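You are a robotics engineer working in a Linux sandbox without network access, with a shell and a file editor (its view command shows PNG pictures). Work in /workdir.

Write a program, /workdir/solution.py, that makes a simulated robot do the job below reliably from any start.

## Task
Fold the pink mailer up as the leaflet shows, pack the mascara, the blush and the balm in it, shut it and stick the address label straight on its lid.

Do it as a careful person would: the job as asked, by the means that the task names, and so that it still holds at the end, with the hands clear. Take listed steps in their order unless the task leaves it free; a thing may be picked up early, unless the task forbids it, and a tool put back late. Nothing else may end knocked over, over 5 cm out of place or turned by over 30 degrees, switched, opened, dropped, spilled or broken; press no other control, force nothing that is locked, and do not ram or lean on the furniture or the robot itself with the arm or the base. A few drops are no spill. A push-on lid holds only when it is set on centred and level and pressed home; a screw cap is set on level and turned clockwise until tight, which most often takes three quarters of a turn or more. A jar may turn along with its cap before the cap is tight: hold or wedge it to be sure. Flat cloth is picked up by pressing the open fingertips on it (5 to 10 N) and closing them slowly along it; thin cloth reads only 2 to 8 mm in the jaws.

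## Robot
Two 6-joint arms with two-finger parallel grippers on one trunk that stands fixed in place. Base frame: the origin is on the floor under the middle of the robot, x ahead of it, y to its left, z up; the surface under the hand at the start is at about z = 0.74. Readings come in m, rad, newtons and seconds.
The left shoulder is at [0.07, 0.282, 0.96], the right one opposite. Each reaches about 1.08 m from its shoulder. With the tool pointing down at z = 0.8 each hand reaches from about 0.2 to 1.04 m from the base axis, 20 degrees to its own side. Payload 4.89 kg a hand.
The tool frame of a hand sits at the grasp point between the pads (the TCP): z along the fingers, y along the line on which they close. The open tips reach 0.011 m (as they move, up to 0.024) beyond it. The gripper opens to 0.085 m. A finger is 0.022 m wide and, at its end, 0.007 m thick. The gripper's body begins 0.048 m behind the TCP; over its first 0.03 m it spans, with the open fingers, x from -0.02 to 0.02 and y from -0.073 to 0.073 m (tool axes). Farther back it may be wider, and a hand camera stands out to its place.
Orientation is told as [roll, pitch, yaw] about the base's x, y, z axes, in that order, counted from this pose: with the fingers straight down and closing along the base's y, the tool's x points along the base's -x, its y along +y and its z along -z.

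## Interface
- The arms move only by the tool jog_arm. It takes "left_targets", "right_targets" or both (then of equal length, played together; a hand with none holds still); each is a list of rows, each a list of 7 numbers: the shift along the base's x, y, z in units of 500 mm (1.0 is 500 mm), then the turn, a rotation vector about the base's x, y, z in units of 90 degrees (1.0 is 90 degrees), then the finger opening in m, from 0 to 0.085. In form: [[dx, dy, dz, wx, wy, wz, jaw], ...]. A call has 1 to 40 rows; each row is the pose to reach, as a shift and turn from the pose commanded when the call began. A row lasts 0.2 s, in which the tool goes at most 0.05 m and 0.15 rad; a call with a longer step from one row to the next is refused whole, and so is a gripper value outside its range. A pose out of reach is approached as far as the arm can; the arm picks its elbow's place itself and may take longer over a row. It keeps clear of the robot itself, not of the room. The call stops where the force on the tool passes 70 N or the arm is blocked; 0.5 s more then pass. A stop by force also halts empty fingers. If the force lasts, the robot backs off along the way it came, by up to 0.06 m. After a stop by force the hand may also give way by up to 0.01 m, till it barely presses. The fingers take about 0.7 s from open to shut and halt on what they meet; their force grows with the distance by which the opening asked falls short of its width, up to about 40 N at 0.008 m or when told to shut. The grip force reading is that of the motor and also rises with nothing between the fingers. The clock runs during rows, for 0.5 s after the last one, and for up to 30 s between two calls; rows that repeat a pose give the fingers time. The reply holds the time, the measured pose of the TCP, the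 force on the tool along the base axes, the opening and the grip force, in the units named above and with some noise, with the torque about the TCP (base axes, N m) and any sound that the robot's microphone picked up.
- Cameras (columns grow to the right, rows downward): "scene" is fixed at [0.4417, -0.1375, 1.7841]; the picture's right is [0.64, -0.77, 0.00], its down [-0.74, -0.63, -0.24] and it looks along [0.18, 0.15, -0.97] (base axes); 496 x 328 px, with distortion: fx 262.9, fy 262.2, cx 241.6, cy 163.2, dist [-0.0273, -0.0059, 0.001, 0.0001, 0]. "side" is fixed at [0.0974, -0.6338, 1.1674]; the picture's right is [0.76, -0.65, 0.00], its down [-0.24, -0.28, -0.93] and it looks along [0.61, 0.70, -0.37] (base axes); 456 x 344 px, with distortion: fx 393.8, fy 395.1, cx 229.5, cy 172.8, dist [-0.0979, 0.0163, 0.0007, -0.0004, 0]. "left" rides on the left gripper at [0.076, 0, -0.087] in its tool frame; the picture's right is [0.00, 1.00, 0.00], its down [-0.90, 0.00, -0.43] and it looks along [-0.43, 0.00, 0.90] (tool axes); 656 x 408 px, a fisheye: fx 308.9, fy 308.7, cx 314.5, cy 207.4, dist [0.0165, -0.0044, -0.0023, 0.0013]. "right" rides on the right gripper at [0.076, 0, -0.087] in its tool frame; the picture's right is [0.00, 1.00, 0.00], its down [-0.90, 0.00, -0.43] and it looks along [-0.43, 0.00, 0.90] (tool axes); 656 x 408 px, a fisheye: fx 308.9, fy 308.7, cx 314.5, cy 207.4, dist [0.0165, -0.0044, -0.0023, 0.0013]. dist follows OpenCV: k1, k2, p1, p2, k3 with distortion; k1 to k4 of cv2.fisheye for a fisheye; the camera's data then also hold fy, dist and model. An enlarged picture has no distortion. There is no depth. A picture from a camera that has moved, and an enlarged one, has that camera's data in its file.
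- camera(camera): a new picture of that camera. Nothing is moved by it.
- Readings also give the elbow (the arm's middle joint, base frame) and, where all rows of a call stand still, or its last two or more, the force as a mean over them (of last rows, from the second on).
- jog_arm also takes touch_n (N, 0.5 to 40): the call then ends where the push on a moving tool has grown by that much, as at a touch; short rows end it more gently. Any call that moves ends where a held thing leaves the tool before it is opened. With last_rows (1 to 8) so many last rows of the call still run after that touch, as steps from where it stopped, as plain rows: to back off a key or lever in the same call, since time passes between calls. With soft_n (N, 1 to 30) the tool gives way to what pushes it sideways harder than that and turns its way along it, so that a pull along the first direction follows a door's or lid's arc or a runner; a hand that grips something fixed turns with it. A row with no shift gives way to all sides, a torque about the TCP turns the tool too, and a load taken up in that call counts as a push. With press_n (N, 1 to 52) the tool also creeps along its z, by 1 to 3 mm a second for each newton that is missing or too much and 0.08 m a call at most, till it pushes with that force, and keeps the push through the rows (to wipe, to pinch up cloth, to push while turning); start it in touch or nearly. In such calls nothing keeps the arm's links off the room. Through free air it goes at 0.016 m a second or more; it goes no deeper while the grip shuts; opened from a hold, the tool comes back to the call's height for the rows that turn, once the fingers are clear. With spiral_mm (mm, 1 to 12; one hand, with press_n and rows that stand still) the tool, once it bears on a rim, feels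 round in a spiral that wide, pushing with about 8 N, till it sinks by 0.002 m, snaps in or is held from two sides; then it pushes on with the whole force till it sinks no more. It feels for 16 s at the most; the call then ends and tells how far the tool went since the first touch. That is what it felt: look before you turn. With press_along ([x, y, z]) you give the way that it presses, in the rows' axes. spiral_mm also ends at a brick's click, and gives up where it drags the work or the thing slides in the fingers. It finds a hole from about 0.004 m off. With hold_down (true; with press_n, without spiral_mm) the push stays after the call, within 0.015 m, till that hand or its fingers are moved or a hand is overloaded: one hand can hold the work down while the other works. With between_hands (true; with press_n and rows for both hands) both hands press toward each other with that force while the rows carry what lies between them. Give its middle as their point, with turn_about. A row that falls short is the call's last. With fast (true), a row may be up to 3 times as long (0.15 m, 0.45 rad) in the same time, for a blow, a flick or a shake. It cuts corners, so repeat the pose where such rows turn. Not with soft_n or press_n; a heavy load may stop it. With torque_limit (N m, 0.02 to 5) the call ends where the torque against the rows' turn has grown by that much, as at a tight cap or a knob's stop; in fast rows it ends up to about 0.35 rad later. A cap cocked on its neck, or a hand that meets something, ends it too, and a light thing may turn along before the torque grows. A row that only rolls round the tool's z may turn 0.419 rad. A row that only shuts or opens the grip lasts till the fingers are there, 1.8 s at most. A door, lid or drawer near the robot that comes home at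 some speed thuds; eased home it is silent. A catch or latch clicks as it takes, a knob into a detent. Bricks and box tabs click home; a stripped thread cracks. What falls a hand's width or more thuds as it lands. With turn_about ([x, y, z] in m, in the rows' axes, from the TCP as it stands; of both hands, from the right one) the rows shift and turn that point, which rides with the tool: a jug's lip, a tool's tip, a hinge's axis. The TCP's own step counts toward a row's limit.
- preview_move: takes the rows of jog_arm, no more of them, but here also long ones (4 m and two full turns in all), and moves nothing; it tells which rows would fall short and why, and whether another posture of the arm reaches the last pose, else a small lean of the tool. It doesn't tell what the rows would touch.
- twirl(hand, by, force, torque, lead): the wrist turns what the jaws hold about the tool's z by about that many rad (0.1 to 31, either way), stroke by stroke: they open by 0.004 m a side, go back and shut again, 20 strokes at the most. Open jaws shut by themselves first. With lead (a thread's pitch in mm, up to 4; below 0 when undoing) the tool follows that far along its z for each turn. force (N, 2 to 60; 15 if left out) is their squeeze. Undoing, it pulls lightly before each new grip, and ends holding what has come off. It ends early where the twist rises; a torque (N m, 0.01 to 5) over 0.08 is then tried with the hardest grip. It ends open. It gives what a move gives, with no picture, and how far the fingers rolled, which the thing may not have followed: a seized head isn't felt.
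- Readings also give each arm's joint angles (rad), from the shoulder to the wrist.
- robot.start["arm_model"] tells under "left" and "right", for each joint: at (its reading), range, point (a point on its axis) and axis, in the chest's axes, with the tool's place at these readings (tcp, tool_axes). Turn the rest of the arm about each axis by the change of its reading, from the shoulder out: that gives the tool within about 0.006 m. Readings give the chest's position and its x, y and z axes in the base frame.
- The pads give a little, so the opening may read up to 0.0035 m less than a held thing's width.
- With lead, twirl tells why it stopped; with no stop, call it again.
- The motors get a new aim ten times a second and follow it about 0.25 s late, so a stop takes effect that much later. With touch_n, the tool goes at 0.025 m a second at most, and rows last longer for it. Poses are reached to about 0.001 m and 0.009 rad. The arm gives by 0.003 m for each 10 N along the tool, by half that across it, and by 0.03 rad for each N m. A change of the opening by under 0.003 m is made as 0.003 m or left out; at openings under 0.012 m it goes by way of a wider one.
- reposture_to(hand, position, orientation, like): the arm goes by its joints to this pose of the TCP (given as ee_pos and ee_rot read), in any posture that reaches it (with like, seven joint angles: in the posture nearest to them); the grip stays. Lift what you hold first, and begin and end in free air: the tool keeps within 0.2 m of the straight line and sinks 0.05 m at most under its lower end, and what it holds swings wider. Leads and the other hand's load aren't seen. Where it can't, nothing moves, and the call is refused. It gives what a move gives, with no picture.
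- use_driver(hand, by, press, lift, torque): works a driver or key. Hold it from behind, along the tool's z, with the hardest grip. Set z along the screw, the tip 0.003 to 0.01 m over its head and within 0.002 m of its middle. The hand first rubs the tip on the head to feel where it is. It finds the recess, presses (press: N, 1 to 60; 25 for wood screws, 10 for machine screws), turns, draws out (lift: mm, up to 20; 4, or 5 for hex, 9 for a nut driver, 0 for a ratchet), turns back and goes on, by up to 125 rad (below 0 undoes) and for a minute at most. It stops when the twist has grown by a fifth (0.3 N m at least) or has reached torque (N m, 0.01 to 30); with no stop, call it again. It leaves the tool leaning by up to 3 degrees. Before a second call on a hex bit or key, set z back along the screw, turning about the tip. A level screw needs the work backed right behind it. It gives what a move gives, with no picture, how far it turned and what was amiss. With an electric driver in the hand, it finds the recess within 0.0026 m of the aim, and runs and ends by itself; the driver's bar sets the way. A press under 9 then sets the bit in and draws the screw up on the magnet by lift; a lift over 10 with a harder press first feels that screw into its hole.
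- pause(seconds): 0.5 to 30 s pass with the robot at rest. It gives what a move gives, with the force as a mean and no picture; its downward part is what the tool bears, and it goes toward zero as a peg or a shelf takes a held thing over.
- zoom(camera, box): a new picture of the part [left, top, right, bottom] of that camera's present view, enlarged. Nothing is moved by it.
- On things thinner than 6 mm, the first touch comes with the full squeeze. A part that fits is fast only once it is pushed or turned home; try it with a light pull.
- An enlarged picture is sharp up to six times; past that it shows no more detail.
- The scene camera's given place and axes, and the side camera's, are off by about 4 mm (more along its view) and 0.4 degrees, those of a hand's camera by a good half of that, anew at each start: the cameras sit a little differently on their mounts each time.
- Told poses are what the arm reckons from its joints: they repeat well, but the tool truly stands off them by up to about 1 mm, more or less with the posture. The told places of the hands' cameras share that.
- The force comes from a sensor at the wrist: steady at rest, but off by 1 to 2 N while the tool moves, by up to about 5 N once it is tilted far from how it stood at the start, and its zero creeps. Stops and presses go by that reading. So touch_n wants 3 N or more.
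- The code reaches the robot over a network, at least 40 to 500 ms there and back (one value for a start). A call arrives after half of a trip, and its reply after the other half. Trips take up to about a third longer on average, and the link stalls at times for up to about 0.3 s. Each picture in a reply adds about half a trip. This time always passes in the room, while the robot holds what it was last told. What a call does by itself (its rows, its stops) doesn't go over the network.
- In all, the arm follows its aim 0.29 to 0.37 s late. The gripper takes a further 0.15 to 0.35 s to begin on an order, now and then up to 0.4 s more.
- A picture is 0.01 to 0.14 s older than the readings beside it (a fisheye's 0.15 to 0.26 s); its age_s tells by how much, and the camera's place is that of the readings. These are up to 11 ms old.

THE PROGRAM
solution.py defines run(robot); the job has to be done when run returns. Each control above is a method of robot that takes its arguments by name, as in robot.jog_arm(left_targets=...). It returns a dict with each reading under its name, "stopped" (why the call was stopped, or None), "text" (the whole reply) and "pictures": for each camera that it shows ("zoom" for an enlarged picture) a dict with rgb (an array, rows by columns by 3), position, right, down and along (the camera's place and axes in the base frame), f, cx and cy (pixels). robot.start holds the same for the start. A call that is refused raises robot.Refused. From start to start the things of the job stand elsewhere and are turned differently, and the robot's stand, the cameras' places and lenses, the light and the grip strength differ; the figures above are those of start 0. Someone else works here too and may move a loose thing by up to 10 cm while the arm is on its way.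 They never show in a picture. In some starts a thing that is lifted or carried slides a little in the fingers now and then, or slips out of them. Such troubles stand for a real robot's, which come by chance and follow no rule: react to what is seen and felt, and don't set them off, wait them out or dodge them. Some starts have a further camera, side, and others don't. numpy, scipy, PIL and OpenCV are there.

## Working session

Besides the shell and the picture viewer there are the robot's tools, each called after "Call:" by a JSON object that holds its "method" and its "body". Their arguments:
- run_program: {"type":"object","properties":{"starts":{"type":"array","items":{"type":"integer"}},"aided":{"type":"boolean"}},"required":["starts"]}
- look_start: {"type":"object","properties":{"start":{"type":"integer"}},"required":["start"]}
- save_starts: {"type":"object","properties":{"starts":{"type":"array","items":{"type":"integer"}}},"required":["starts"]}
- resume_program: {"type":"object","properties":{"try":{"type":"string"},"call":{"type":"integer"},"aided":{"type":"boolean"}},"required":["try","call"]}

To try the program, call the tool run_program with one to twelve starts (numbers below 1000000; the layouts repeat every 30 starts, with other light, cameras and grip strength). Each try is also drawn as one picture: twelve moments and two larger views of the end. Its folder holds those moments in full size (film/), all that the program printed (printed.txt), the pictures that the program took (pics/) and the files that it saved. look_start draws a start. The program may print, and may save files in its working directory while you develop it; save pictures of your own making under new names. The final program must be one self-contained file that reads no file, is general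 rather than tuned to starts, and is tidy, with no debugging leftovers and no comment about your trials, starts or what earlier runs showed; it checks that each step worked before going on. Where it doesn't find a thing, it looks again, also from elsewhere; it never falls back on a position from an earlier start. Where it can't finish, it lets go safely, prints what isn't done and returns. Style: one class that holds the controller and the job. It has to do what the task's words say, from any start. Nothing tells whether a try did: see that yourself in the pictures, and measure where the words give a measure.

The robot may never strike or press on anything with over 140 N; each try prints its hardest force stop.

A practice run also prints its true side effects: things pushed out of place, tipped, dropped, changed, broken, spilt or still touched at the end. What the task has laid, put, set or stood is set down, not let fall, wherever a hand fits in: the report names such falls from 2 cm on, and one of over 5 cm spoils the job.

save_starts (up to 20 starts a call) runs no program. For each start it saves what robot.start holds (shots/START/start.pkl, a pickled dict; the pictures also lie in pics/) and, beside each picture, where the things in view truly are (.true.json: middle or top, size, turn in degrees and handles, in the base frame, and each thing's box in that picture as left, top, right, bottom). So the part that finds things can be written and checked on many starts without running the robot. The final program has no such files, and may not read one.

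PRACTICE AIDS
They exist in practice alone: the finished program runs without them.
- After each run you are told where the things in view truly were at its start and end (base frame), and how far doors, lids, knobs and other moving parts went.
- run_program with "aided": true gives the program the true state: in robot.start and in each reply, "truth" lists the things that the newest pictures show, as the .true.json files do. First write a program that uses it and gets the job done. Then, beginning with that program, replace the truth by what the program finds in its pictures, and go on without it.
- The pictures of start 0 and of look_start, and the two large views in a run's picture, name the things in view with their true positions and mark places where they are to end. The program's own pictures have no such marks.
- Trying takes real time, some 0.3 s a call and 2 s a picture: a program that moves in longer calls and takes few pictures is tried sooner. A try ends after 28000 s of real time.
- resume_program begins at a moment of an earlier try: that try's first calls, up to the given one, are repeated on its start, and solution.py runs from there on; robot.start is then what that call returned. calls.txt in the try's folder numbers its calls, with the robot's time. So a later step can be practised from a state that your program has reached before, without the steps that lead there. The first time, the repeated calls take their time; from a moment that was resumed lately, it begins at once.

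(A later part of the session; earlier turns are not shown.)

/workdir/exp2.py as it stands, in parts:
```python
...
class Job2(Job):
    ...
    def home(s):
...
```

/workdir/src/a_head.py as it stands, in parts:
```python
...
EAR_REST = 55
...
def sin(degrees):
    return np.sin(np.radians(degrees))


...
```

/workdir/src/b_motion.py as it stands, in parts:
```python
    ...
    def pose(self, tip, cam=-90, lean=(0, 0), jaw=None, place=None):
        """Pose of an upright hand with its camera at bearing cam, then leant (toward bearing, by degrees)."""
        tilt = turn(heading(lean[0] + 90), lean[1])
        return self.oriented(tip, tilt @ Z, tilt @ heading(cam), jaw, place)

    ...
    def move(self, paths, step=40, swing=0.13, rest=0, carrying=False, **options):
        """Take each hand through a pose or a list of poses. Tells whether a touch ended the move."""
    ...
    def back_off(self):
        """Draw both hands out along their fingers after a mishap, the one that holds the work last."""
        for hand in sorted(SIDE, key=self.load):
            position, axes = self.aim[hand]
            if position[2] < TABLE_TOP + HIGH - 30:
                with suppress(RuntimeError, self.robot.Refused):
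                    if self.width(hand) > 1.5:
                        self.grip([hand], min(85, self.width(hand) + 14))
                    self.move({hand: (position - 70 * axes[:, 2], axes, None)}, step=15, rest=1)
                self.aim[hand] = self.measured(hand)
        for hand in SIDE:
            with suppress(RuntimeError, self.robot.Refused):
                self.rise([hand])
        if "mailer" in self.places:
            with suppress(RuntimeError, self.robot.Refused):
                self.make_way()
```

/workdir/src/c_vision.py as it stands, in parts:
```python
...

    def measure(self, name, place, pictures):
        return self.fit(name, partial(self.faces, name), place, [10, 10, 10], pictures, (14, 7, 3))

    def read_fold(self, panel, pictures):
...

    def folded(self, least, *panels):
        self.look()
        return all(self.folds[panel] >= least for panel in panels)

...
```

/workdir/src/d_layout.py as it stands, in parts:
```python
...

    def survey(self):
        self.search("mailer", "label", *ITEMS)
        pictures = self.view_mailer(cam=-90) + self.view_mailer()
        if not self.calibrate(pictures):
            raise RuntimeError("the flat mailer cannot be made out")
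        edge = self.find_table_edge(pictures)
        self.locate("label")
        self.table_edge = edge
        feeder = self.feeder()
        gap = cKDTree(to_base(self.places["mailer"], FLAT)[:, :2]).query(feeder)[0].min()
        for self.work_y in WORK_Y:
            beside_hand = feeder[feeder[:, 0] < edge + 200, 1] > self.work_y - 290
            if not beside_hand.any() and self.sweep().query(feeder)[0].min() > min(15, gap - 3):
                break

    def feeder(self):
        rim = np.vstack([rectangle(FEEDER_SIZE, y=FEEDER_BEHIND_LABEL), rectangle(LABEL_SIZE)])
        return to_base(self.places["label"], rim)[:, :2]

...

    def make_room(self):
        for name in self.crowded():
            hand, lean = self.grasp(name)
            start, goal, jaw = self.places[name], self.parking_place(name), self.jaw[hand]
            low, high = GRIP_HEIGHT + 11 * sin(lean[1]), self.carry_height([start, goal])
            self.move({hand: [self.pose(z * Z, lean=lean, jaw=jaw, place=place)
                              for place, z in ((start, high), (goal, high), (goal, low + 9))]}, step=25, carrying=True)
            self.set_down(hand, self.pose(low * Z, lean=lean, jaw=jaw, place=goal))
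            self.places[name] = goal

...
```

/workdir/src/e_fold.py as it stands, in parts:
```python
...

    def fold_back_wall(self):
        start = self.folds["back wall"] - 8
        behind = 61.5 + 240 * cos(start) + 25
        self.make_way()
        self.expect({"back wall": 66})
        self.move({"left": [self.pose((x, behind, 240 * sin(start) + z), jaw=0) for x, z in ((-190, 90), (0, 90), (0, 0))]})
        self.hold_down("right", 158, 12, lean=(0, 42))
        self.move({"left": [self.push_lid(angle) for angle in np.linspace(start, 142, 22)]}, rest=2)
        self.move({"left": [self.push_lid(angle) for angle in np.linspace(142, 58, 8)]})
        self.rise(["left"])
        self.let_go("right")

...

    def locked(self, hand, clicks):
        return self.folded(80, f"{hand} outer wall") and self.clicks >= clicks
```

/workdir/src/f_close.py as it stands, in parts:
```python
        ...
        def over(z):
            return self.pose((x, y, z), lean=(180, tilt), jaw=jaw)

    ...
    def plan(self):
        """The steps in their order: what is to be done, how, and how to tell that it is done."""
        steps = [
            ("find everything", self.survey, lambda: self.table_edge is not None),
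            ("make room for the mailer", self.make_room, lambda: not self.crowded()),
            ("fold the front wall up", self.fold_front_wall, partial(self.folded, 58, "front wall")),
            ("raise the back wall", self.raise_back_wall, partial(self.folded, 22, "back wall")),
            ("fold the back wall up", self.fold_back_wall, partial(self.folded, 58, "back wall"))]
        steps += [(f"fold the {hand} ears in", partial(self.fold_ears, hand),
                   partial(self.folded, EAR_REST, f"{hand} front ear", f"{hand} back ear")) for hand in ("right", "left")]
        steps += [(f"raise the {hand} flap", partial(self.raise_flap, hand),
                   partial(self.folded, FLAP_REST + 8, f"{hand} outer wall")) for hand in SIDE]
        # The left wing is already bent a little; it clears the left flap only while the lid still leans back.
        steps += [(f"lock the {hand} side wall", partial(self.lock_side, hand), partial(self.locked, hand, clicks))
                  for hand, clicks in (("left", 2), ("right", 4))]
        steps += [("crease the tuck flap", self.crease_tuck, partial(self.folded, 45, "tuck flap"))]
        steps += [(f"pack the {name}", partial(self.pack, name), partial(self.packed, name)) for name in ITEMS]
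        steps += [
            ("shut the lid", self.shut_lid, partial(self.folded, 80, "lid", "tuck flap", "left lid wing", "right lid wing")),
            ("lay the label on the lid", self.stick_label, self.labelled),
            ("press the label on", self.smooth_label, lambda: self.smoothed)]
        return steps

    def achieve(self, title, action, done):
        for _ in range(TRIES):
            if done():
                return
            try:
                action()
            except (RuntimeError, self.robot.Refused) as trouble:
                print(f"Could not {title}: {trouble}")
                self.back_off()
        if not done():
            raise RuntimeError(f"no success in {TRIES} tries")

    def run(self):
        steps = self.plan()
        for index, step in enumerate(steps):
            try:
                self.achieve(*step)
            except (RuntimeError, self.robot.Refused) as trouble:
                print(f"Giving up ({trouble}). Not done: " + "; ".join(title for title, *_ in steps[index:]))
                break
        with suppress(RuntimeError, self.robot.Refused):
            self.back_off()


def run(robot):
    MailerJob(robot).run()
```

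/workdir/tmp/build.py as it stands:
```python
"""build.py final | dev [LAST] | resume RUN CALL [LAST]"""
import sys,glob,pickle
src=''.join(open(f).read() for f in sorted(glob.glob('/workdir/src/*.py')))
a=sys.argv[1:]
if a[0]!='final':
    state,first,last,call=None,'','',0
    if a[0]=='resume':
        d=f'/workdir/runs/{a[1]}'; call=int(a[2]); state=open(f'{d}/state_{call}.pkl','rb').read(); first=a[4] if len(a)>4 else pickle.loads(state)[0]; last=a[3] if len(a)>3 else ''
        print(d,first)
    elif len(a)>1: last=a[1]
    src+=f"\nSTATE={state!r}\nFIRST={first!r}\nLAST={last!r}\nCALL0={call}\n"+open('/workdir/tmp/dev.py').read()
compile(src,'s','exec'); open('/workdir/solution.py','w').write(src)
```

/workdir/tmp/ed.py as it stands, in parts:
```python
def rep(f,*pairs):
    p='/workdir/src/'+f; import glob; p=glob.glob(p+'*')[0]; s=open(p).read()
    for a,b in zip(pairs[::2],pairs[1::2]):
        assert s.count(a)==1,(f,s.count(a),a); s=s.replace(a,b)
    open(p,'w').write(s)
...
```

```bash
cd /workdir && cat tmp/ed.py && cat tmp/dev.py && awk 'length>120{print FILENAME": "FNR": "length}' src/*.py
```

```text
def rep(f,*pairs):
    p='/workdir/src/'+f; import glob; p=glob.glob(p+'*')[0]; s=open(p).read()
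    for a,b in zip(pairs[::2],pairs[1::2]):
        assert s.count(a)==1,(f,s.count(a),a); s=s.replace(a,b)
    open(p,'w').write(s)
def fun(f,name,new):
    """replace one method"""
    import glob,re; p=glob.glob('/workdir/src/'+f+'*')[0]; s=open(p).read()
    m=re.search(r'(    @staticmethod\n)?    def '+name+r'\(.*?(?=\n    @static|\n    def |\n    # ---|\n\ndef run|\Z)',s,re.S); assert m,name
    open(p,'w').write(s[:m.start()]+new.strip('\n')+'\n'+s[m.end():] if new.strip() else s[:m.start()]+s[m.end()+1:])


# ======================= DEV ONLY =======================
import pickle, time, traceback
class Spy:
    def __init__(s, robot): s.r=robot; s.start=robot.start; s.Refused=robot.Refused; s.n=CALL0; s.truth={}; s.log=open('log.txt','w'); s.job=None
    def __getattr__(s, name):
        f=getattr(s.r,name)
        def call(**k):
            s.n+=1
            r=f(**k)
            for t in r.get('truth') or []: s.truth[t['name']]=t
            j=s.job; t=f"{s.n} {name} t={r.get('t',0):.0f} "+"<".join([fr.name+":"+str(fr.lineno) for fr in traceback.extract_stack()[-2:-6:-1] if fr.name not in("move","achieve","run","act")][:2])
            if name=='jog_arm' and 'mailer' in j.places:
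                old,j.reply=j.reply,r
                for h in SIDE:
                    if h+'_targets' in k or np.linalg.norm(r[h+'_wrist_force'])>3: t+=f" {h[0].upper()}{np.round(j.fingertip(h)).astype(int).tolist()} F{np.round(np.array(r[h+'_wrist_force'])@turn(Z,j.places['mailer'][2])).astype(int).tolist()} w{j.width(h):.1f} g{r[h+'_grasp_force']:.0f}".replace(', ',',')
                j.reply=old
                if r['stopped']: t+=' STOP '+r['stopped'][:110]
                t+=' '.join(re.findall(r'heard:.*',r['text']))
                if 'short' in r['text']: t+=' '+' '.join(l[:150] for l in r['text'].split('\n') if 'short' in l)
                t+=' | '+s.folds()
            if name!='camera': s.log.write(t+'\n'); s.log.flush()
            return r
        return call
    def folds(s):
        o=[]; m=s.truth.get('pink mailer')
        if m: o.append(f"M{m['centre'][0]*1000:.0f},{m['centre'][1]*1000:.0f},{m['yaw']:.0f}"+(f" tilt{m['tilt']}" if m['tilt'] else ''))
        for p in PANELS:
            t=s.truth.get('pink mailer '+p)
            if t and 'now' in t and abs(t['now'])>2 and abs(t['now']-90)>1.5: o.append(f"{short(p)}={t['now']:.0f}")
        return ' '.join(o)
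def short(p): return ''.join(w[0] for w in p.split()[:-1]).upper()+p.split()[-1][:4]
class Dev(MailerJob):
    def say(s,*a): s.robot.log.write('## '+' '.join(map(str,a))+'\n')
    def state(s): return {k:getattr(s,k) for k in vars(s) if k not in('robot','reply','last_look')}
    def read_mailer(s,pictures,doubtful):
        share=super().read_mailer(pictures,doubtful); panels=[p for p,a in s.folds.items() if a not in (0,90)]; T=s.robot.truth; p=s.places['mailer']; m=T.get('pink mailer')
        o=f"look share {share:.2f} at {np.round(p,1).tolist()}"
        if m: o+=f" err {p[0]-m['centre'][0]*1000:.1f},{p[1]-m['centre'][1]*1000:.1f},{wrap(p[2]-m['yaw']):.1f}"
        for n in PANELS:
            tr=T.get('pink mailer '+n,{}).get('now')
            if n in panels or (tr is not None and abs(tr-s.folds[n])>6): o+=f" {short(n)} {s.folds[n]:.0f}"+(f"/{tr:.0f}" if tr is not None else '')
        s.say(o); return share
    def locate(s,name):
        h=super().locate(name); t=s.robot.truth.get({'label':'address label'}.get(name,name)); p=s.places[name]
        s.say('locate',name,np.round(p,1),*([f"err {p[0]-t['centre'][0]*1000:.1f},{p[1]-t['centre'][1]*1000:.1f},{wrap(p[2]-t['yaw'],90):.1f}"] if t else [])); return h
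    def hand_fits(s,name,a,b):
        ok=super().hand_fits(name,a,b); s.say('fits',name,ok,a.n-b.n); return ok
    def spot(s,name,pictures):
        p,sc=super().spot(name,pictures); s.say('spot',name,p,round(float(sc),2)); return p,sc
    def measure(s,name,place,pictures):
        p,sh=super().measure(name,place,pictures); s.say('measure',name,np.round(p-place,1),round(sh,2)); return p,sh
    def calibrate(s,p):
        g=super().calibrate(p); s.say('calib',g,{k:np.round(v,2).tolist() for k,v in s.mounts.items()}); return g
    def survey(s):
        super().survey(); s.say('edge',s.table_edge,'work_y',s.work_y)
    def fit(s,name,faces,guess,spread,pictures,*a):
        v,sh=super().fit(name,faces,guess,spread,pictures,*a)
        if name=='stuck label':
            s.say('held label',np.round(v,1),round(sh,2),s.robot.truth.get('address label'))
            im=np.ascontiguousarray(pictures[0]['rgb'][...,::-1])
            for q in s.project(pictures[0],faces(v,None)[0]): cv2.circle(im,(int(q[0]),int(q[1])),1,(0,255,0),-1)
            cv2.imwrite('held.png',im)
        return v,sh
    def plan(s):
        steps=super().plan(); names=[t for t,*_ in steps]
        a=[i for i,t in enumerate(names) if FIRST in t][0]; b=[i for i,t in enumerate(names) if LAST in t][-1]
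        return steps[a:b+1]
    def achieve(s,title,action,done):
        def act():
            s.say('STEP',title,'call',s.robot.n); pickle.dump((title,s.state()),open(f'state_{s.robot.n}.pkl','wb')); action()
        super().achieve(title,act,done)
def run(robot):
    spy=Spy(robot); j=spy.job=Dev(spy); t0=time.time()
    if STATE: vars(j).update(pickle.loads(STATE)[1])
    j.run()
    print(f"calls {spy.n} t={j.reply['t']:.0f} real {time.time()-t0:.0f}s",spy.folds())
src/e_fold.py: 70: 124
src/f_close.py: 199: 122
src/f_close.py: 208: 125
```

```bash
cd /workdir && cp -r src tmp/src_078 && cat > tmp/e1.py <<'EOF'
exec(open('/workdir/tmp/ed.py').read())
rep('e',
'''    def fold_back_wall(self):
        start =''','''    def fold_back_wall(self):
        """With the base pinned, push the raised lid from behind until the back wall is well past upright."""
        start =''',
'''        self.move({"left": [self.pose((x, behind, 240 * sin(start) + z), jaw=0) for x, z in ((-190, 90), (0, 90), (0, 0))]})
''','''        self.move({"left": [self.pose((x, behind, 240 * sin(start) + z), jaw=0)
                            for x, z in ((-190, 90), (0, 90), (0, 0))]})
''',
'''    def locked(self, hand, clicks):
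''','''    def locked(self, hand, clicks):
        """Whether a side wall is seen upright and its tabs were heard to click home."""
''')
rep('f',
'''                   partial(self.folded, EAR_REST, f"{hand} front ear", f"{hand} back ear")) for hand in ("right", "left")]
''','''                   partial(self.folded, EAR_REST, f"{hand} front ear", f"{hand} back ear"))
                  for hand in ("right", "left")]
''',
'''            ("shut the lid", self.shut_lid, partial(self.folded, 80, "lid", "tuck flap", "left lid wing", "right lid wing")),
''','''            ("shut the lid", self.shut_lid,
             partial(self.folded, 80, "lid", "tuck flap", "left lid wing", "right lid wing")),
''',
'''    def achieve(self, title, action, done):
''','''    def achieve(self, title, action, done):
        """Repeat a step until its check holds."""
''',
'''    def run(self):
''','''    def run(self):
        """Go through the steps, tell what is left undone, and end with the hands clear."""
''')
rep('d',
'''    def survey(self):
''','''    def survey(self):
        """Find the things and the table's edge, and choose the work place."""
''',
'''    def feeder(self):
''','''    def feeder(self):
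        """Points round the label feeder and its jutting label."""
''',
'''    def make_room(self):
''','''    def make_room(self):
        """Set aside the cosmetics that the flat mailer or the hands would sweep over."""
''')
rep('c',
'''    def measure(self, name, place, pictures):
''','''    def measure(self, name, place, pictures):
        """Refine a thing's rough place. Gives the place and how well it fits."""
''',
'''    def folded(self, least, *panels):
''','''    def folded(self, least, *panels):
        """Whether these creases are all seen bent by at least so much."""
''')
rep('b',
'''        """Draw both hands out along their fingers after a mishap, the one that holds the work last."""
''','''        """Draw both hands out along their fingers, the one that holds the work last, and take them aside."""
''')
EOF
python3 tmp/e1.py && awk 'length>120{print FILENAME": "FNR": "length}' src/*.py; python3 tmp/build.py dev
```

```text
(no output)
```

Call:
{"method": "run_program", "body": {"starts": [18,0,3,8,9,10,13,14,25,2,5,19], "aided": true}}

```text
start 18: the program ran to its end; ended at 762 s after 317 calls; force stops 0; side effects: none; picture: runs/079_start18/film.png
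truly, at the start (base frame, m): pink mailer middle [0.716, -0.027, 0.741], turned -77.0 degrees; mascara middle [0.728, 0.392, 0.749], turned -115.0 degrees; pink mailer inside top [0.72, -0.026, 0.743], turned -77.0 degrees; blush middle [0.868, 0.294, 0.748], turned 59.0 degrees; balm middle [0.567, -0.229, 0.748], turned -127.0 degrees; address label middle [0.647, -0.38, 0.815], turned -55.0 degrees; label feeder middle [0.676, -0.36, 0.777], turned -55.0 degrees; pink mailer right front ear middle [0.656, -0.172, 0.741], turned to -0.0 degrees (shut 90.0, open 0.0); pink mailer right wall top middle [0.755, -0.192, 0.741], turned to 0.0 degrees (shut 90.0, open 0.0); pink mailer right inner wall middle [0.762, -0.225, 0.741], turned to 0.0 degrees (shut 90.0, open 0.0); pink mailer right outer wall middle [0.747, -0.158, 0.741], turned to 0.0 degrees (shut 90.0, open 0.0); pink mailer left inner wall middle [0.669, 0.172, 0.741], turned to 0.0 degrees (shut 90.0, open 0.0); pink mailer left wall top middle [0.677, 0.139, 0.741], turned to 0.0 degrees (shut 90.0, open 0.0); pink mailer left front ear middle [0.597, 0.076, 0.741], turned to -0.0 degrees (shut 90.0, open 0.0); pink mailer left outer wall middle [0.685, 0.105, 0.741], turned to 0.0 degrees (shut 90.0, open 0.0); pink mailer front wall middle [0.626, -0.048, 0.741], turned to 0.0 degrees (shut 90.0, open 0.0)
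truly, at the end (base frame, m): pink mailer middle [0.638, 0.02, 0.741], turned -90.0 degrees; mascara middle [0.641, 0.079, 0.752], turned 180.0 degrees; pink mailer inside top [0.642, 0.02, 0.743], turned -90.0 degrees; blush middle [0.646, 0.023, 0.751], turned -1.0 degrees; balm middle [0.62, -0.036, 0.751], turned -69.0 degrees; address label middle [0.641, 0.019, 0.804], turned -90.0 degrees; pink mailer right wall top middle [0.638, -0.08, 0.805], turned to 86.9 degrees (shut 90.0, open 0.0); pink mailer left wall top middle [0.639, 0.12, 0.805], turned to 86.5 degrees (shut 90.0, open 0.0); label feeder middle [0.676, -0.36, 0.777], turned -55.0 degrees; pink mailer right outer wall middle [0.637, -0.084, 0.773], turned to 89.6 degrees (shut 90.0, open 0.0); pink mailer right lid wing middle [0.638, -0.072, 0.779], turned to 89.0 degrees (shut 90.0, open 0.0); pink mailer left outer wall middle [0.639, 0.123, 0.773], turned to 89.6 degrees (shut 90.0, open 0.0); pink mailer left lid wing middle [0.639, 0.112, 0.779], turned to 89.0 degrees (shut 90.0, open 0.0); pink mailer right inner wall middle [0.638, -0.076, 0.774], turned to 92.4 degrees (shut 90.0, open 0.0); pink mailer left inner wall middle [0.639, 0.116, 0.774], turned to 92.8 degrees (shut 90.0, open 0.0); pink mailer right front ear middle [0.603, -0.08, 0.772], turned to 89.5 degrees (shut 90.0, open 0.0)
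truly, parts that move: pink mailer right front ear turns from 90 (shut) to 0 (open) degrees: -0 at the start, -0.3 to 138.1 on the way, 89.5 at the end; pink mailer right wall top turns from 90 (shut) to 0 (open) degrees: 0 at the start, 0 to 98.8 on the way, 86.9 at the end; pink mailer right inner wall turns from 90 (shut) to 0 (open) degrees: 0 at the start, 0 to 109.1 on the way, 92.4 at the end; pink mailer right outer wall turns from 90 (shut) to 0 (open) degrees: 0 at the start, 0 to 90.4 on the way, 89.6 at the end; pink mailer left inner wall turns from 90 (shut) to 0 (open) degrees: 0 at the start, 0 to 109.4 on the way, 92.8 at the end; pink mailer left wall top turns from 90 (shut) to 0 (open) degrees: 0 at the start, 0 to 95.4 on the way, 86.5 at the end; pink mailer left front ear turns from 90 (shut) to 0 (open) degrees: -0 at the start, -0.3 to 140.3 on the way, 89.5 at the end; pink mailer left outer wall turns from 90 (shut) to 0 (open) degrees: 0 at the start, 0 to 101.8 on the way, 89.6 at the end
calls 317 t=762 real 1184s M638,20,-90 Tflap=88 LWtop=86 LIwall=93 RWtop=87 RIwall=92

start 0: the program ran to its end; ended at 675 s after 297 calls; force stops 0; side effects: none; picture: runs/079_start0/film.png
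truly, at the start (base frame, m): pink mailer middle [0.607, 0.121, 0.741], turned -96.0 degrees; mascara middle [0.802, 0.377, 0.749], turned -144.0 degrees; pink mailer inside top [0.611, 0.12, 0.743], turned -96.0 degrees; blush middle [0.52, 0.375, 0.748], turned -165.0 degrees; balm middle [0.535, -0.276, 0.748], turned 145.0 degrees; address label middle [0.731, -0.249, 0.815], turned -53.0 degrees; pink mailer left inner wall middle [0.629, 0.324, 0.741], turned to 0.0 degrees (shut 90.0, open 0.0); pink mailer left wall top middle [0.626, 0.29, 0.741], turned to 0.0 degrees (shut 90.0, open 0.0); pink mailer left back ear middle [0.712, 0.237, 0.741], turned to 0.0 degrees (shut 90.0, open 0.0); pink mailer left outer wall middle [0.622, 0.255, 0.741], turned to 0.0 degrees (shut 90.0, open 0.0); pink mailer right inner wall middle [0.585, -0.082, 0.741], turned to 0.0 degrees (shut 90.0, open 0.0); pink mailer right wall top middle [0.589, -0.048, 0.741], turned to 0.0 degrees (shut 90.0, open 0.0); label feeder middle [0.759, -0.229, 0.777], turned -53.0 degrees; pink mailer left lid wing middle [0.804, 0.215, 0.741], turned to 0.0 degrees (shut 90.0, open 0.0); pink mailer right outer wall middle [0.592, -0.013, 0.741], turned to 0.0 degrees (shut 90.0, open 0.0); pink mailer left front ear middle [0.53, 0.257, 0.741], turned to -0.0 degrees (shut 90.0, open 0.0)
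truly, at the end (base frame, m): pink mailer middle [0.636, 0.026, 0.741], turned -91.0 degrees; mascara middle [0.639, 0.085, 0.752], turned 179.0 degrees; pink mailer inside top [0.64, 0.026, 0.743], turned -91.0 degrees; blush middle [0.642, 0.026, 0.751], turned 179.0 degrees; balm middle [0.618, -0.026, 0.751], turned 146.0 degrees; address label middle [0.639, 0.025, 0.804], turned -91.0 degrees; pink mailer right wall top middle [0.635, -0.074, 0.805], turned to 88.2 degrees (shut 90.0, open 0.0); pink mailer left wall top middle [0.637, 0.127, 0.805], turned to 87.3 degrees (shut 90.0, open 0.0); label feeder middle [0.759, -0.229, 0.777], turned -53.0 degrees; pink mailer right outer wall middle [0.635, -0.077, 0.773], turned to 89.6 degrees (shut 90.0, open 0.0); pink mailer right lid wing middle [0.636, -0.066, 0.779], turned to 89.0 degrees (shut 90.0, open 0.0); pink mailer right inner wall middle [0.635, -0.07, 0.774], turned to 91.2 degrees (shut 90.0, open 0.0); pink mailer left outer wall middle [0.638, 0.13, 0.773], turned to 89.6 degrees (shut 90.0, open 0.0); pink mailer left lid wing middle [0.638, 0.119, 0.779], turned to 89.0 degrees (shut 90.0, open 0.0); pink mailer right back ear middle [0.669, -0.074, 0.771], turned to 89.5 degrees (shut 90.0, open 0.0); pink mailer right front ear middle [0.601, -0.073, 0.772], turned to 89.5 degrees (shut 90.0, open 0.0)
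truly, parts that move: pink mailer left inner wall turns from 90 (shut) to 0 (open) degrees: 0 at the start, 0 to 107.2 on the way, 92 at the end; pink mailer left wall top turns from 90 (shut) to 0 (open) degrees: 0 at the start, 0 to 97.3 on the way, 87.3 at the end; pink mailer left back ear turns from 90 (shut) to 0 (open) degrees: 0 at the start, -0.7 to 138.4 on the way, 89.5 at the end; pink mailer left outer wall turns from 90 (shut) to 0 (open) degrees: 0 at the start, 0 to 101.9 on the way, 89.6 at the end; pink mailer right inner wall turns from 90 (shut) to 0 (open) degrees: 0 at the start, 0 to 109.9 on the way, 91.2 at the end; pink mailer right wall top turns from 90 (shut) to 0 (open) degrees: 0 at the start, 0 to 98.9 on the way, 88.2 at the end; pink mailer left lid wing turns from 90 (shut) to 0 (open) degrees: 0 at the start, 0 to 100 on the way, 89 at the end; pink mailer right outer wall turns from 90 (shut) to 0 (open) degrees: 0 at the start, 0 to 90.4 on the way, 89.6 at the end
calls 297 t=675 real 1101s M636,26,-91 Tflap=88 LWtop=87 LIwall=92 RWtop=88

start 3: the program ran to its end; ended at 898 s after 380 calls; force stops 0; side effects: none; picture: runs/079_start3/film.png
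truly, at the start (base frame, m): pink mailer middle [0.634, 0.009, 0.741], turned 116.0 degrees; mascara middle [0.621, 0.385, 0.749], turned 121.0 degrees; pink mailer inside top [0.63, 0.007, 0.743], turned 116.0 degrees; blush middle [0.484, 0.336, 0.748], turned -98.0 degrees; balm middle [0.516, -0.283, 0.748], turned -41.0 degrees; address label middle [0.807, -0.313, 0.815], turned -108.0 degrees; pink mailer left back ear middle [0.606, -0.146, 0.741], turned to 0.0 degrees (shut 90.0, open 0.0); pink mailer left inner wall middle [0.722, -0.176, 0.741], turned to 0.0 degrees (shut 90.0, open 0.0); pink mailer left wall top middle [0.707, -0.145, 0.741], turned to 0.0 degrees (shut 90.0, open 0.0); pink mailer left lid wing middle [0.516, -0.175, 0.741], turned to 0.0 degrees (shut 90.0, open 0.0); pink mailer left outer wall middle [0.692, -0.113, 0.741], turned to 0.0 degrees (shut 90.0, open 0.0); pink mailer back wall middle [0.549, -0.032, 0.741], turned to -0.0 degrees (shut 90.0, open 0.0); label feeder middle [0.841, -0.323, 0.777], turned -108.0 degrees; pink mailer left front ear middle [0.771, -0.067, 0.741], turned to -0.0 degrees (shut 90.0, open 0.0); pink mailer lid middle [0.467, -0.071, 0.741], turned to -0.0 degrees (shut 90.0, open 0.0); pink mailer right inner wall middle [0.545, 0.193, 0.741], turned to 0.0 degrees (shut 90.0, open 0.0)
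truly, at the end (base frame, m): pink mailer middle [0.637, 0.019, 0.741], turned -91.0 degrees; mascara middle [0.641, 0.079, 0.752], turned 179.0 degrees; pink mailer inside top [0.641, 0.018, 0.743], turned -91.0 degrees; blush middle [0.645, 0.023, 0.751], turned 178.0 degrees; balm middle [0.619, -0.041, 0.751], turned -39.0 degrees; address label middle [0.638, 0.018, 0.804], turned -91.0 degrees; pink mailer right wall top middle [0.636, -0.082, 0.804], turned to 90.6 degrees (shut 90.0, open 0.0); pink mailer left wall top middle [0.638, 0.119, 0.805], turned to 86.7 degrees (shut 90.0, open 0.0); pink mailer right outer wall middle [0.636, -0.085, 0.773], turned to 89.6 degrees (shut 90.0, open 0.0); pink mailer right lid wing middle [0.636, -0.074, 0.779], turned to 89.0 degrees (shut 90.0, open 0.0); pink mailer left outer wall middle [0.638, 0.122, 0.773], turned to 89.6 degrees (shut 90.0, open 0.0); pink mailer left lid wing middle [0.638, 0.111, 0.779], turned to 89.0 degrees (shut 90.0, open 0.0); pink mailer right inner wall middle [0.636, -0.078, 0.773], turned to 88.8 degrees (shut 90.0, open 0.0); pink mailer right back ear middle [0.669, -0.082, 0.771], turned to 89.5 degrees (shut 90.0, open 0.0); pink mailer left inner wall middle [0.638, 0.115, 0.774], turned to 92.7 degrees (shut 90.0, open 0.0); pink mailer right front ear middle [0.601, -0.081, 0.772], turned to 89.5 degrees (shut 90.0, open 0.0)
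truly, parts that move: pink mailer left back ear turns from 90 (shut) to 0 (open) degrees: 0 at the start, -0.8 to 140.7 on the way, 89.5 at the end; pink mailer left inner wall turns from 90 (shut) to 0 (open) degrees: 0 at the start, 0 to 109.1 on the way, 92.7 at the end; pink mailer left wall top turns from 90 (shut) to 0 (open) degrees: 0 at the start, -0.1 to 88 on the way, 86.7 at the end; pink mailer left lid wing turns from 90 (shut) to 0 (open) degrees: 0 at the start, 0 to 100 on the way, 89 at the end; pink mailer left outer wall turns from 90 (shut) to 0 (open) degrees: 0 at the start, 0 to 101.5 on the way, 89.6 at the end; pink mailer back wall turns from 90 (shut) to 0 (open) degrees: -0 at the start, -0.4 to 91.2 on the way, 90.7 at the end; pink mailer left front ear turns from 90 (shut) to 0 (open) degrees: -0 at the start, -0.7 to 140.4 on the way, 89.5 at the end; pink mailer lid turns from 90 (shut) to 0 (open) degrees: -0 at the start, -49.1 to 91.5 on the way, 91.5 at the end
Could not pack the mascara: stopped in row 7 (left hand): the held thing left the tool; the commanded pose is now the measured one
calls 380 t=898 real 1353s M637,19,-91 Tflap=88 LWtop=87 LIwall=93

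start 8: the program ran to its end; ended at 810 s after 348 calls; force stops 0; side effects: none; picture: runs/079_start8/film.png
truly, at the start (base frame, m): pink mailer middle [0.785, -0.001, 0.741], turned 154.0 degrees; mascara middle [0.761, 0.312, 0.749], turned -66.0 degrees; pink mailer inside top [0.783, -0.004, 0.743], turned 154.0 degrees; blush middle [0.564, 0.341, 0.748], turned -134.0 degrees; balm middle [0.664, -0.39, 0.748], turned 146.0 degrees; address label middle [0.743, -0.376, 0.815], turned -86.0 degrees; pink mailer tuck flap middle [0.665, -0.245, 0.741], turned to -0.0 degrees (shut 90.0, open 0.0); pink mailer right front ear middle [0.711, 0.138, 0.741], turned to -0.0 degrees (shut 90.0, open 0.0); pink mailer right inner wall middle [0.602, 0.09, 0.741], turned to 0.0 degrees (shut 90.0, open 0.0); label feeder middle [0.778, -0.373, 0.777], turned -86.0 degrees; pink mailer right wall top middle [0.633, 0.074, 0.741], turned to 0.0 degrees (shut 90.0, open 0.0); pink mailer right lid wing middle [0.6, -0.116, 0.741], turned to 0.0 degrees (shut 90.0, open 0.0); pink mailer lid middle [0.704, -0.166, 0.741], turned to -0.0 degrees (shut 90.0, open 0.0); pink mailer right outer wall middle [0.664, 0.059, 0.741], turned to 0.0 degrees (shut 90.0, open 0.0); pink mailer left lid wing middle [0.807, -0.218, 0.741], turned to 0.0 degrees (shut 90.0, open 0.0); pink mailer front wall middle [0.826, 0.083, 0.741], turned to 0.0 degrees (shut 90.0, open 0.0)
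truly, at the end (base frame, m): pink mailer middle [0.635, 0.018, 0.741], turned -90.0 degrees; mascara middle [0.638, 0.078, 0.752], turned 0.0 degrees; pink mailer inside top [0.639, 0.018, 0.743], turned -90.0 degrees; blush middle [0.642, 0.026, 0.751], turned 177.0 degrees; balm middle [0.616, -0.036, 0.751], turned 142.0 degrees; address label middle [0.638, 0.019, 0.804], turned -90.0 degrees; pink mailer right wall top middle [0.636, -0.082, 0.805], turned to 86.6 degrees (shut 90.0, open 0.0); pink mailer left wall top middle [0.635, 0.118, 0.805], turned to 85.0 degrees (shut 90.0, open 0.0); pink mailer right outer wall middle [0.636, -0.085, 0.773], turned to 89.6 degrees (shut 90.0, open 0.0); pink mailer right lid wing middle [0.637, -0.074, 0.779], turned to 89.0 degrees (shut 90.0, open 0.0); pink mailer left outer wall middle [0.635, 0.122, 0.773], turned to 89.6 degrees (shut 90.0, open 0.0); pink mailer left lid wing middle [0.636, 0.111, 0.779], turned to 89.0 degrees (shut 90.0, open 0.0); pink mailer right inner wall middle [0.636, -0.078, 0.774], turned to 92.8 degrees (shut 90.0, open 0.0); pink mailer left inner wall middle [0.635, 0.115, 0.774], turned to 94.3 degrees (shut 90.0, open 0.0); pink mailer right front ear middle [0.602, -0.082, 0.772], turned to 89.5 degrees (shut 90.0, open 0.0); pink mailer right back ear middle [0.67, -0.082, 0.771], turned to 89.5 degrees (shut 90.0, open 0.0)
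truly, parts that move: pink mailer tuck flap turns from 90 (shut) to 0 (open) degrees: -0 at the start, -0 to 126.3 on the way, 88.1 at the end; pink mailer right front ear turns from 90 (shut) to 0 (open) degrees: -0 at the start, -0.1 to 137.6 on the way, 89.5 at the end; pink mailer right inner wall turns from 90 (shut) to 0 (open) degrees: 0 at the start, 0 to 109.1 on the way, 92.8 at the end; pink mailer right wall top turns from 90 (shut) to 0 (open) degrees: 0 at the start, 0 to 98.9 on the way, 86.6 at the end; pink mailer right lid wing turns from 90 (shut) to 0 (open) degrees: 0 at the start, -0.3 to 99.3 on the way, 89 at the end; pink mailer lid turns from 90 (shut) to 0 (open) degrees: -0 at the start, -49.1 to 91.5 on the way, 91.5 at the end; pink mailer right outer wall turns from 90 (shut) to 0 (open) degrees: 0 at the start, 0 to 90.4 on the way, 89.6 at the end; pink mailer left lid wing turns from 90 (shut) to 0 (open) degrees: 0 at the start, 0 to 99.9 on the way, 89 at the end
calls 348 t=810 real 1280s M635,18,-90 Tflap=88 LWtop=85 LIwall=94 RWtop=87 RIwall=93

start 9: the program ran to its end; ended at 785 s after 366 calls; force stops 0; side effects: none; picture: runs/079_start9/film.png
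truly, at the start (base frame, m): pink mailer middle [0.518, 0.046, 0.741], turned -108.0 degrees; mascara middle [0.715, 0.202, 0.749], turned 91.0 degrees; pink mailer inside top [0.522, 0.044, 0.743], turned -108.0 degrees; blush middle [0.643, 0.374, 0.748], turned 132.0 degrees; balm middle [0.565, -0.385, 0.748], turned 175.0 degrees; address label middle [0.766, -0.331, 0.815], turned -99.0 degrees; pink mailer left inner wall middle [0.583, 0.239, 0.741], turned to 0.0 degrees (shut 90.0, open 0.0); pink mailer left wall top middle [0.572, 0.207, 0.741], turned to 0.0 degrees (shut 90.0, open 0.0); pink mailer left outer wall middle [0.561, 0.174, 0.741], turned to 0.0 degrees (shut 90.0, open 0.0); pink mailer left back ear middle [0.646, 0.137, 0.741], turned to 0.0 degrees (shut 90.0, open 0.0); pink mailer right back ear middle [0.565, -0.104, 0.741], turned to 0.0 degrees (shut 90.0, open 0.0); pink mailer right inner wall middle [0.454, -0.148, 0.741], turned to 0.0 degrees (shut 90.0, open 0.0); pink mailer right wall top middle [0.464, -0.116, 0.741], turned to 0.0 degrees (shut 90.0, open 0.0); pink mailer right outer wall middle [0.475, -0.083, 0.741], turned to 0.0 degrees (shut 90.0, open 0.0); pink mailer right lid wing middle [0.658, -0.123, 0.741], turned to 0.0 degrees (shut 90.0, open 0.0); pink mailer left front ear middle [0.472, 0.195, 0.741], turned to -0.0 degrees (shut 90.0, open 0.0)
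truly, at the end (base frame, m): pink mailer middle [0.639, 0.018, 0.741], turned -91.0 degrees; mascara middle [0.643, 0.078, 0.752], turned 179.0 degrees; pink mailer inside top [0.643, 0.018, 0.743], turned -91.0 degrees; blush middle [0.647, 0.019, 0.751], turned 179.0 degrees; balm middle [0.622, -0.036, 0.751], turned 174.0 degrees; address label middle [0.642, 0.016, 0.804], turned -91.0 degrees; pink mailer right wall top middle [0.638, -0.083, 0.805], turned to 89.7 degrees (shut 90.0, open 0.0); pink mailer left wall top middle [0.641, 0.118, 0.805], turned to 88.2 degrees (shut 90.0, open 0.0); pink mailer right outer wall middle [0.638, -0.086, 0.773], turned to 89.6 degrees (shut 90.0, open 0.0); pink mailer right lid wing middle [0.639, -0.075, 0.779], turned to 89.0 degrees (shut 90.0, open 0.0); pink mailer left outer wall middle [0.641, 0.121, 0.773], turned to 89.6 degrees (shut 90.0, open 0.0); pink mailer left lid wing middle [0.641, 0.11, 0.779], turned to 89.0 degrees (shut 90.0, open 0.0); pink mailer right inner wall middle [0.638, -0.079, 0.774], turned to 89.7 degrees (shut 90.0, open 0.0); pink mailer right back ear middle [0.672, -0.083, 0.771], turned to 89.5 degrees (shut 90.0, open 0.0); pink mailer left inner wall middle [0.641, 0.114, 0.774], turned to 91.2 degrees (shut 90.0, open 0.0); pink mailer right front ear middle [0.604, -0.082, 0.772], turned to 89.5 degrees (shut 90.0, open 0.0)
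truly, parts that move: pink mailer left inner wall turns from 90 (shut) to 0 (open) degrees: 0 at the start, 0 to 107.4 on the way, 91.2 at the end; pink mailer left wall top turns from 90 (shut) to 0 (open) degrees: 0 at the start, -0.1 to 98.7 on the way, 88.2 at the end; pink mailer left outer wall turns from 90 (shut) to 0 (open) degrees: 0 at the start, 0 to 102.2 on the way, 89.6 at the end; pink mailer left back ear turns from 90 (shut) to 0 (open) degrees: 0 at the start, -0.8 to 139.6 on the way, 89.5 at the end; pink mailer right back ear turns from 90 (shut) to 0 (open) degrees: 0 at the start, -0.9 to 137.4 on the way, 89.5 at the end; pink mailer right inner wall turns from 90 (shut) to 0 (open) degrees: 0 at the start, 0 to 109.1 on the way, 89.7 at the end; pink mailer right wall top turns from 90 (shut) to 0 (open) degrees: 0 at the start, -0.1 to 99.7 on the way, 89.7 at the end; pink mailer right outer wall turns from 90 (shut) to 0 (open) degrees: 0 at the start, 0 to 90.4 on the way, 89.6 at the end
Could not pack the blush: the blush is not in the fingers
calls 366 t=785 real 1201s M639,18,-91 Tflap=88 LWtop=88

start 10: the program ran to its end; ended at 765 s after 349 calls; force stops 0; side effects: none; picture: runs/079_start10/film.png
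truly, at the start (base frame, m): pink mailer middle [0.586, 0.014, 0.741], turned -116.0 degrees; mascara middle [0.818, 0.243, 0.749], turned -50.0 degrees; pink mailer inside top [0.59, 0.012, 0.743], turned -116.0 degrees; blush middle [0.672, 0.367, 0.748], turned 123.0 degrees; balm middle [0.546, -0.381, 0.748], turned -7.0 degrees; address label middle [0.67, -0.381, 0.815], turned -101.0 degrees; label feeder middle [0.704, -0.388, 0.777], turned -101.0 degrees; pink mailer right back ear middle [0.614, -0.14, 0.741], turned to 0.0 degrees (shut 90.0, open 0.0); pink mailer right inner wall middle [0.498, -0.17, 0.741], turned to 0.0 degrees (shut 90.0, open 0.0); pink mailer right lid wing middle [0.704, -0.17, 0.741], turned to 0.0 degrees (shut 90.0, open 0.0); pink mailer left inner wall middle [0.674, 0.198, 0.741], turned to 0.0 degrees (shut 90.0, open 0.0); pink mailer left front ear middle [0.558, 0.169, 0.741], turned to -0.0 degrees (shut 90.0, open 0.0); pink mailer right wall top middle [0.513, -0.139, 0.741], turned to 0.0 degrees (shut 90.0, open 0.0); pink mailer left wall top middle [0.659, 0.167, 0.741], turned to 0.0 degrees (shut 90.0, open 0.0); pink mailer right outer wall middle [0.528, -0.108, 0.741], turned to 0.0 degrees (shut 90.0, open 0.0); pink mailer left outer wall middle [0.644, 0.136, 0.741], turned to 0.0 degrees (shut 90.0, open 0.0)
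truly, at the end (base frame, m): pink mailer middle [0.639, 0.018, 0.741], turned -90.0 degrees; mascara middle [0.644, 0.077, 0.752], turned 0.0 degrees; pink mailer inside top [0.643, 0.018, 0.743], turned -90.0 degrees; blush middle [0.647, 0.019, 0.751], turned 178.0 degrees; balm middle [0.623, -0.035, 0.751], turned 1.0 degrees; address label middle [0.642, 0.017, 0.804], turned -90.0 degrees; pink mailer right wall top middle [0.639, -0.082, 0.805], turned to 89.8 degrees (shut 90.0, open 0.0); pink mailer left wall top middle [0.639, 0.118, 0.805], turned to 85.8 degrees (shut 90.0, open 0.0); pink mailer right outer wall middle [0.639, -0.086, 0.773], turned to 89.6 degrees (shut 90.0, open 0.0); pink mailer right lid wing middle [0.64, -0.075, 0.779], turned to 89.0 degrees (shut 90.0, open 0.0); pink mailer right inner wall middle [0.639, -0.079, 0.774], turned to 89.6 degrees (shut 90.0, open 0.0); pink mailer left outer wall middle [0.639, 0.121, 0.773], turned to 89.6 degrees (shut 90.0, open 0.0); pink mailer left lid wing middle [0.64, 0.11, 0.779], turned to 89.0 degrees (shut 90.0, open 0.0); pink mailer right back ear middle [0.673, -0.082, 0.771], turned to 89.5 degrees (shut 90.0, open 0.0); pink mailer right front ear middle [0.605, -0.082, 0.772], turned to 89.5 degrees (shut 90.0, open 0.0); pink mailer left inner wall middle [0.639, 0.114, 0.774], turned to 93.5 degrees (shut 90.0, open 0.0)
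truly, parts that move: pink mailer right back ear turns from 90 (shut) to 0 (open) degrees: 0 at the start, -1.1 to 137.2 on the way, 89.5 at the end; pink mailer right inner wall turns from 90 (shut) to 0 (open) degrees: 0 at the start, 0 to 101.2 on the way, 89.6 at the end; pink mailer right lid wing turns from 90 (shut) to 0 (open) degrees: 0 at the start, 0 to 99.6 on the way, 89 at the end; pink mailer left inner wall turns from 90 (shut) to 0 (open) degrees: 0 at the start, 0 to 109.5 on the way, 93.5 at the end; pink mailer left front ear turns from 90 (shut) to 0 (open) degrees: -0 at the start, -0.8 to 141.2 on the way, 89.5 at the end; pink mailer right wall top turns from 90 (shut) to 0 (open) degrees: 0 at the start, -0.1 to 99.5 on the way, 89.8 at the end; pink mailer left wall top turns from 90 (shut) to 0 (open) degrees: 0 at the start, -0.1 to 89.8 on the way, 85.8 at the end; pink mailer right outer wall turns from 90 (shut) to 0 (open) degrees: 0 at the start, 0 to 90.4 on the way, 89.6 at the end
calls 349 t=765 real 1232s M639,18,-90 Tflap=88 LWtop=86 LIwall=94

start 13: the program ran to its end; ended at 774 s after 340 calls; force stops 0; side effects: none; picture: runs/079_start13/film.png
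truly, at the start (base frame, m): pink mailer middle [0.546, 0.097, 0.741], turned -108.0 degrees; mascara middle [0.74, 0.313, 0.749], turned 124.0 degrees; pink mailer inside top [0.55, 0.096, 0.743], turned -108.0 degrees; blush middle [0.475, 0.353, 0.748], turned 41.0 degrees; balm middle [0.487, -0.218, 0.748], turned -38.0 degrees; address label middle [0.58, -0.31, 0.815], turned -70.0 degrees; pink mailer left inner wall middle [0.61, 0.291, 0.741], turned to 0.0 degrees (shut 90.0, open 0.0); pink mailer left wall top middle [0.599, 0.258, 0.741], turned to 0.0 degrees (shut 90.0, open 0.0); pink mailer left outer wall middle [0.588, 0.225, 0.741], turned to 0.0 degrees (shut 90.0, open 0.0); label feeder middle [0.613, -0.298, 0.777], turned -70.0 degrees; pink mailer left back ear middle [0.673, 0.19, 0.741], turned to 0.0 degrees (shut 90.0, open 0.0); pink mailer right inner wall middle [0.483, -0.097, 0.741], turned to 0.0 degrees (shut 90.0, open 0.0); pink mailer right wall top middle [0.494, -0.065, 0.741], turned to 0.0 degrees (shut 90.0, open 0.0); pink mailer right back ear middle [0.594, -0.053, 0.741], turned to 0.0 degrees (shut 90.0, open 0.0); pink mailer right outer wall middle [0.504, -0.031, 0.741], turned to 0.0 degrees (shut 90.0, open 0.0); pink mailer left front ear middle [0.499, 0.247, 0.741], turned to -0.0 degrees (shut 90.0, open 0.0)
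truly, at the end (base frame, m): pink mailer middle [0.637, 0.048, 0.741], turned -90.0 degrees; mascara middle [0.64, 0.107, 0.752], turned -180.0 degrees; pink mailer inside top [0.641, 0.048, 0.743], turned -90.0 degrees; blush middle [0.645, 0.054, 0.751], turned -4.0 degrees; balm middle [0.618, -0.008, 0.751], turned -58.0 degrees; address label middle [0.64, 0.047, 0.804], turned -90.0 degrees; pink mailer right wall top middle [0.638, -0.052, 0.804], turned to 90.8 degrees (shut 90.0, open 0.0); pink mailer left wall top middle [0.637, 0.148, 0.805], turned to 87.6 degrees (shut 90.0, open 0.0); label feeder middle [0.613, -0.298, 0.777], turned -70.0 degrees; pink mailer right outer wall middle [0.638, -0.056, 0.773], turned to 89.6 degrees (shut 90.0, open 0.0); pink mailer right lid wing middle [0.638, -0.044, 0.779], turned to 89.0 degrees (shut 90.0, open 0.0); pink mailer left outer wall middle [0.637, 0.151, 0.773], turned to 89.6 degrees (shut 90.0, open 0.0); pink mailer right inner wall middle [0.637, -0.048, 0.773], turned to 88.6 degrees (shut 90.0, open 0.0); pink mailer left lid wing middle [0.638, 0.14, 0.779], turned to 89.0 degrees (shut 90.0, open 0.0); pink mailer right front ear middle [0.603, -0.052, 0.772], turned to 89.5 degrees (shut 90.0, open 0.0); pink mailer right back ear middle [0.671, -0.052, 0.771], turned to 89.5 degrees (shut 90.0, open 0.0)
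truly, parts that move: pink mailer left inner wall turns from 90 (shut) to 0 (open) degrees: 0 at the start, 0 to 110 on the way, 91.8 at the end; pink mailer left wall top turns from 90 (shut) to 0 (open) degrees: 0 at the start, -0.1 to 98.7 on the way, 87.6 at the end; pink mailer left outer wall turns from 90 (shut) to 0 (open) degrees: 0 at the start, 0 to 102 on the way, 89.6 at the end; pink mailer left back ear turns from 90 (shut) to 0 (open) degrees: 0 at the start, -0.8 to 139.2 on the way, 89.5 at the end; pink mailer right inner wall turns from 90 (shut) to 0 (open) degrees: 0 at the start, 0 to 107.5 on the way, 88.6 at the end; pink mailer right wall top turns from 90 (shut) to 0 (open) degrees: 0 at the start, -0.1 to 99.6 on the way, 90.8 at the end; pink mailer right back ear turns from 90 (shut) to 0 (open) degrees: 0 at the start, -0.9 to 137.4 on the way, 89.5 at the end; pink mailer right outer wall turns from 90 (shut) to 0 (open) degrees: 0 at the start, 0 to 90.4 on the way, 89.6 at the end
calls 340 t=774 real 1187s M637,48,-90 Tflap=88 LWtop=88 LIwall=92

start 14: the program ran to its end; ended at 783 s after 333 calls; force stops 0; side effects: none; picture: runs/079_start14/film.png
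truly, at the start (base frame, m): pink mailer middle [0.658, 0.011, 0.741], turned -69.0 degrees; mascara middle [0.836, 0.354, 0.749], turned 80.0 degrees; pink mailer inside top [0.662, 0.013, 0.743], turned -69.0 degrees; blush middle [0.606, 0.342, 0.748], turned -39.0 degrees; balm middle [0.866, -0.134, 0.748], turned -162.0 degrees; address label middle [0.772, -0.293, 0.815], turned -107.0 degrees; pink mailer left inner wall middle [0.584, 0.202, 0.741], turned to 0.0 degrees (shut 90.0, open 0.0); pink mailer left wall top middle [0.597, 0.17, 0.741], turned to 0.0 degrees (shut 90.0, open 0.0); pink mailer left back ear middle [0.698, 0.163, 0.741], turned to 0.0 degrees (shut 90.0, open 0.0); pink mailer left outer wall middle [0.609, 0.137, 0.741], turned to 0.0 degrees (shut 90.0, open 0.0); pink mailer left lid wing middle [0.789, 0.186, 0.741], turned to 0.0 degrees (shut 90.0, open 0.0); pink mailer left front ear middle [0.527, 0.097, 0.741], turned to -0.0 degrees (shut 90.0, open 0.0); pink mailer right front ear middle [0.619, -0.141, 0.741], turned to -0.0 degrees (shut 90.0, open 0.0); pink mailer front wall middle [0.572, -0.022, 0.741], turned to 0.0 degrees (shut 90.0, open 0.0); pink mailer back wall middle [0.745, 0.045, 0.741], turned to -0.0 degrees (shut 90.0, open 0.0); pink mailer right outer wall middle [0.707, -0.114, 0.741], turned to 0.0 degrees (shut 90.0, open 0.0)
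truly, at the end (base frame, m): pink mailer middle [0.639, 0.017, 0.741], turned -90.0 degrees; mascara middle [0.641, 0.078, 0.752], turned 0.0 degrees; pink mailer inside top [0.643, 0.017, 0.743], turned -90.0 degrees; blush middle [0.646, 0.022, 0.751], turned -2.0 degrees; balm middle [0.622, -0.041, 0.751], turned -148.0 degrees; address label middle [0.643, 0.018, 0.804], turned -90.0 degrees; pink mailer right wall top middle [0.639, -0.083, 0.805], turned to 86.3 degrees (shut 90.0, open 0.0); pink mailer left wall top middle [0.639, 0.118, 0.805], turned to 87.4 degrees (shut 90.0, open 0.0); pink mailer right outer wall middle [0.639, -0.086, 0.773], turned to 89.6 degrees (shut 90.0, open 0.0); pink mailer right lid wing middle [0.64, -0.075, 0.779], turned to 89.0 degrees (shut 90.0, open 0.0); pink mailer left outer wall middle [0.639, 0.121, 0.773], turned to 89.6 degrees (shut 90.0, open 0.0); pink mailer left lid wing middle [0.64, 0.11, 0.779], turned to 89.0 degrees (shut 90.0, open 0.0); pink mailer right inner wall middle [0.639, -0.079, 0.774], turned to 93.0 degrees (shut 90.0, open 0.0); pink mailer left inner wall middle [0.639, 0.114, 0.774], turned to 91.9 degrees (shut 90.0, open 0.0); pink mailer right front ear middle [0.605, -0.083, 0.772], turned to 89.5 degrees (shut 90.0, open 0.0); pink mailer right back ear middle [0.673, -0.083, 0.771], turned to 89.5 degrees (shut 90.0, open 0.0)
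truly, parts that move: pink mailer left inner wall turns from 90 (shut) to 0 (open) degrees: 0 at the start, 0 to 109.1 on the way, 91.9 at the end; pink mailer left wall top turns from 90 (shut) to 0 (open) degrees: 0 at the start, 0 to 98.9 on the way, 87.4 at the end; pink mailer left back ear turns from 90 (shut) to 0 (open) degrees: 0 at the start, -1 to 138.9 on the way, 89.5 at the end; pink mailer left outer wall turns from 90 (shut) to 0 (open) degrees: 0 at the start, 0 to 102 on the way, 89.6 at the end; pink mailer left lid wing turns from 90 (shut) to 0 (open) degrees: 0 at the start, 0 to 99.2 on the way, 89 at the end; pink mailer left front ear turns from 90 (shut) to 0 (open) degrees: -0 at the start, -0.3 to 141 on the way, 89.5 at the end; pink mailer right front ear turns from 90 (shut) to 0 (open) degrees: -0 at the start, -0.3 to 137.1 on the way, 89.5 at the end; pink mailer front wall turns from 90 (shut) to 0 (open) degrees: 0 at the start, 0 to 134.2 on the way, 89.3 at the end
calls 333 t=783 real 1181s M639,17,-90 Tflap=88 LWtop=87 LIwall=92 RWtop=86 RIwall=93

start 25: the program ran to its end; ended at 806 s after 370 calls; force stops 0; side effects: none; picture: runs/079_start25/film.png
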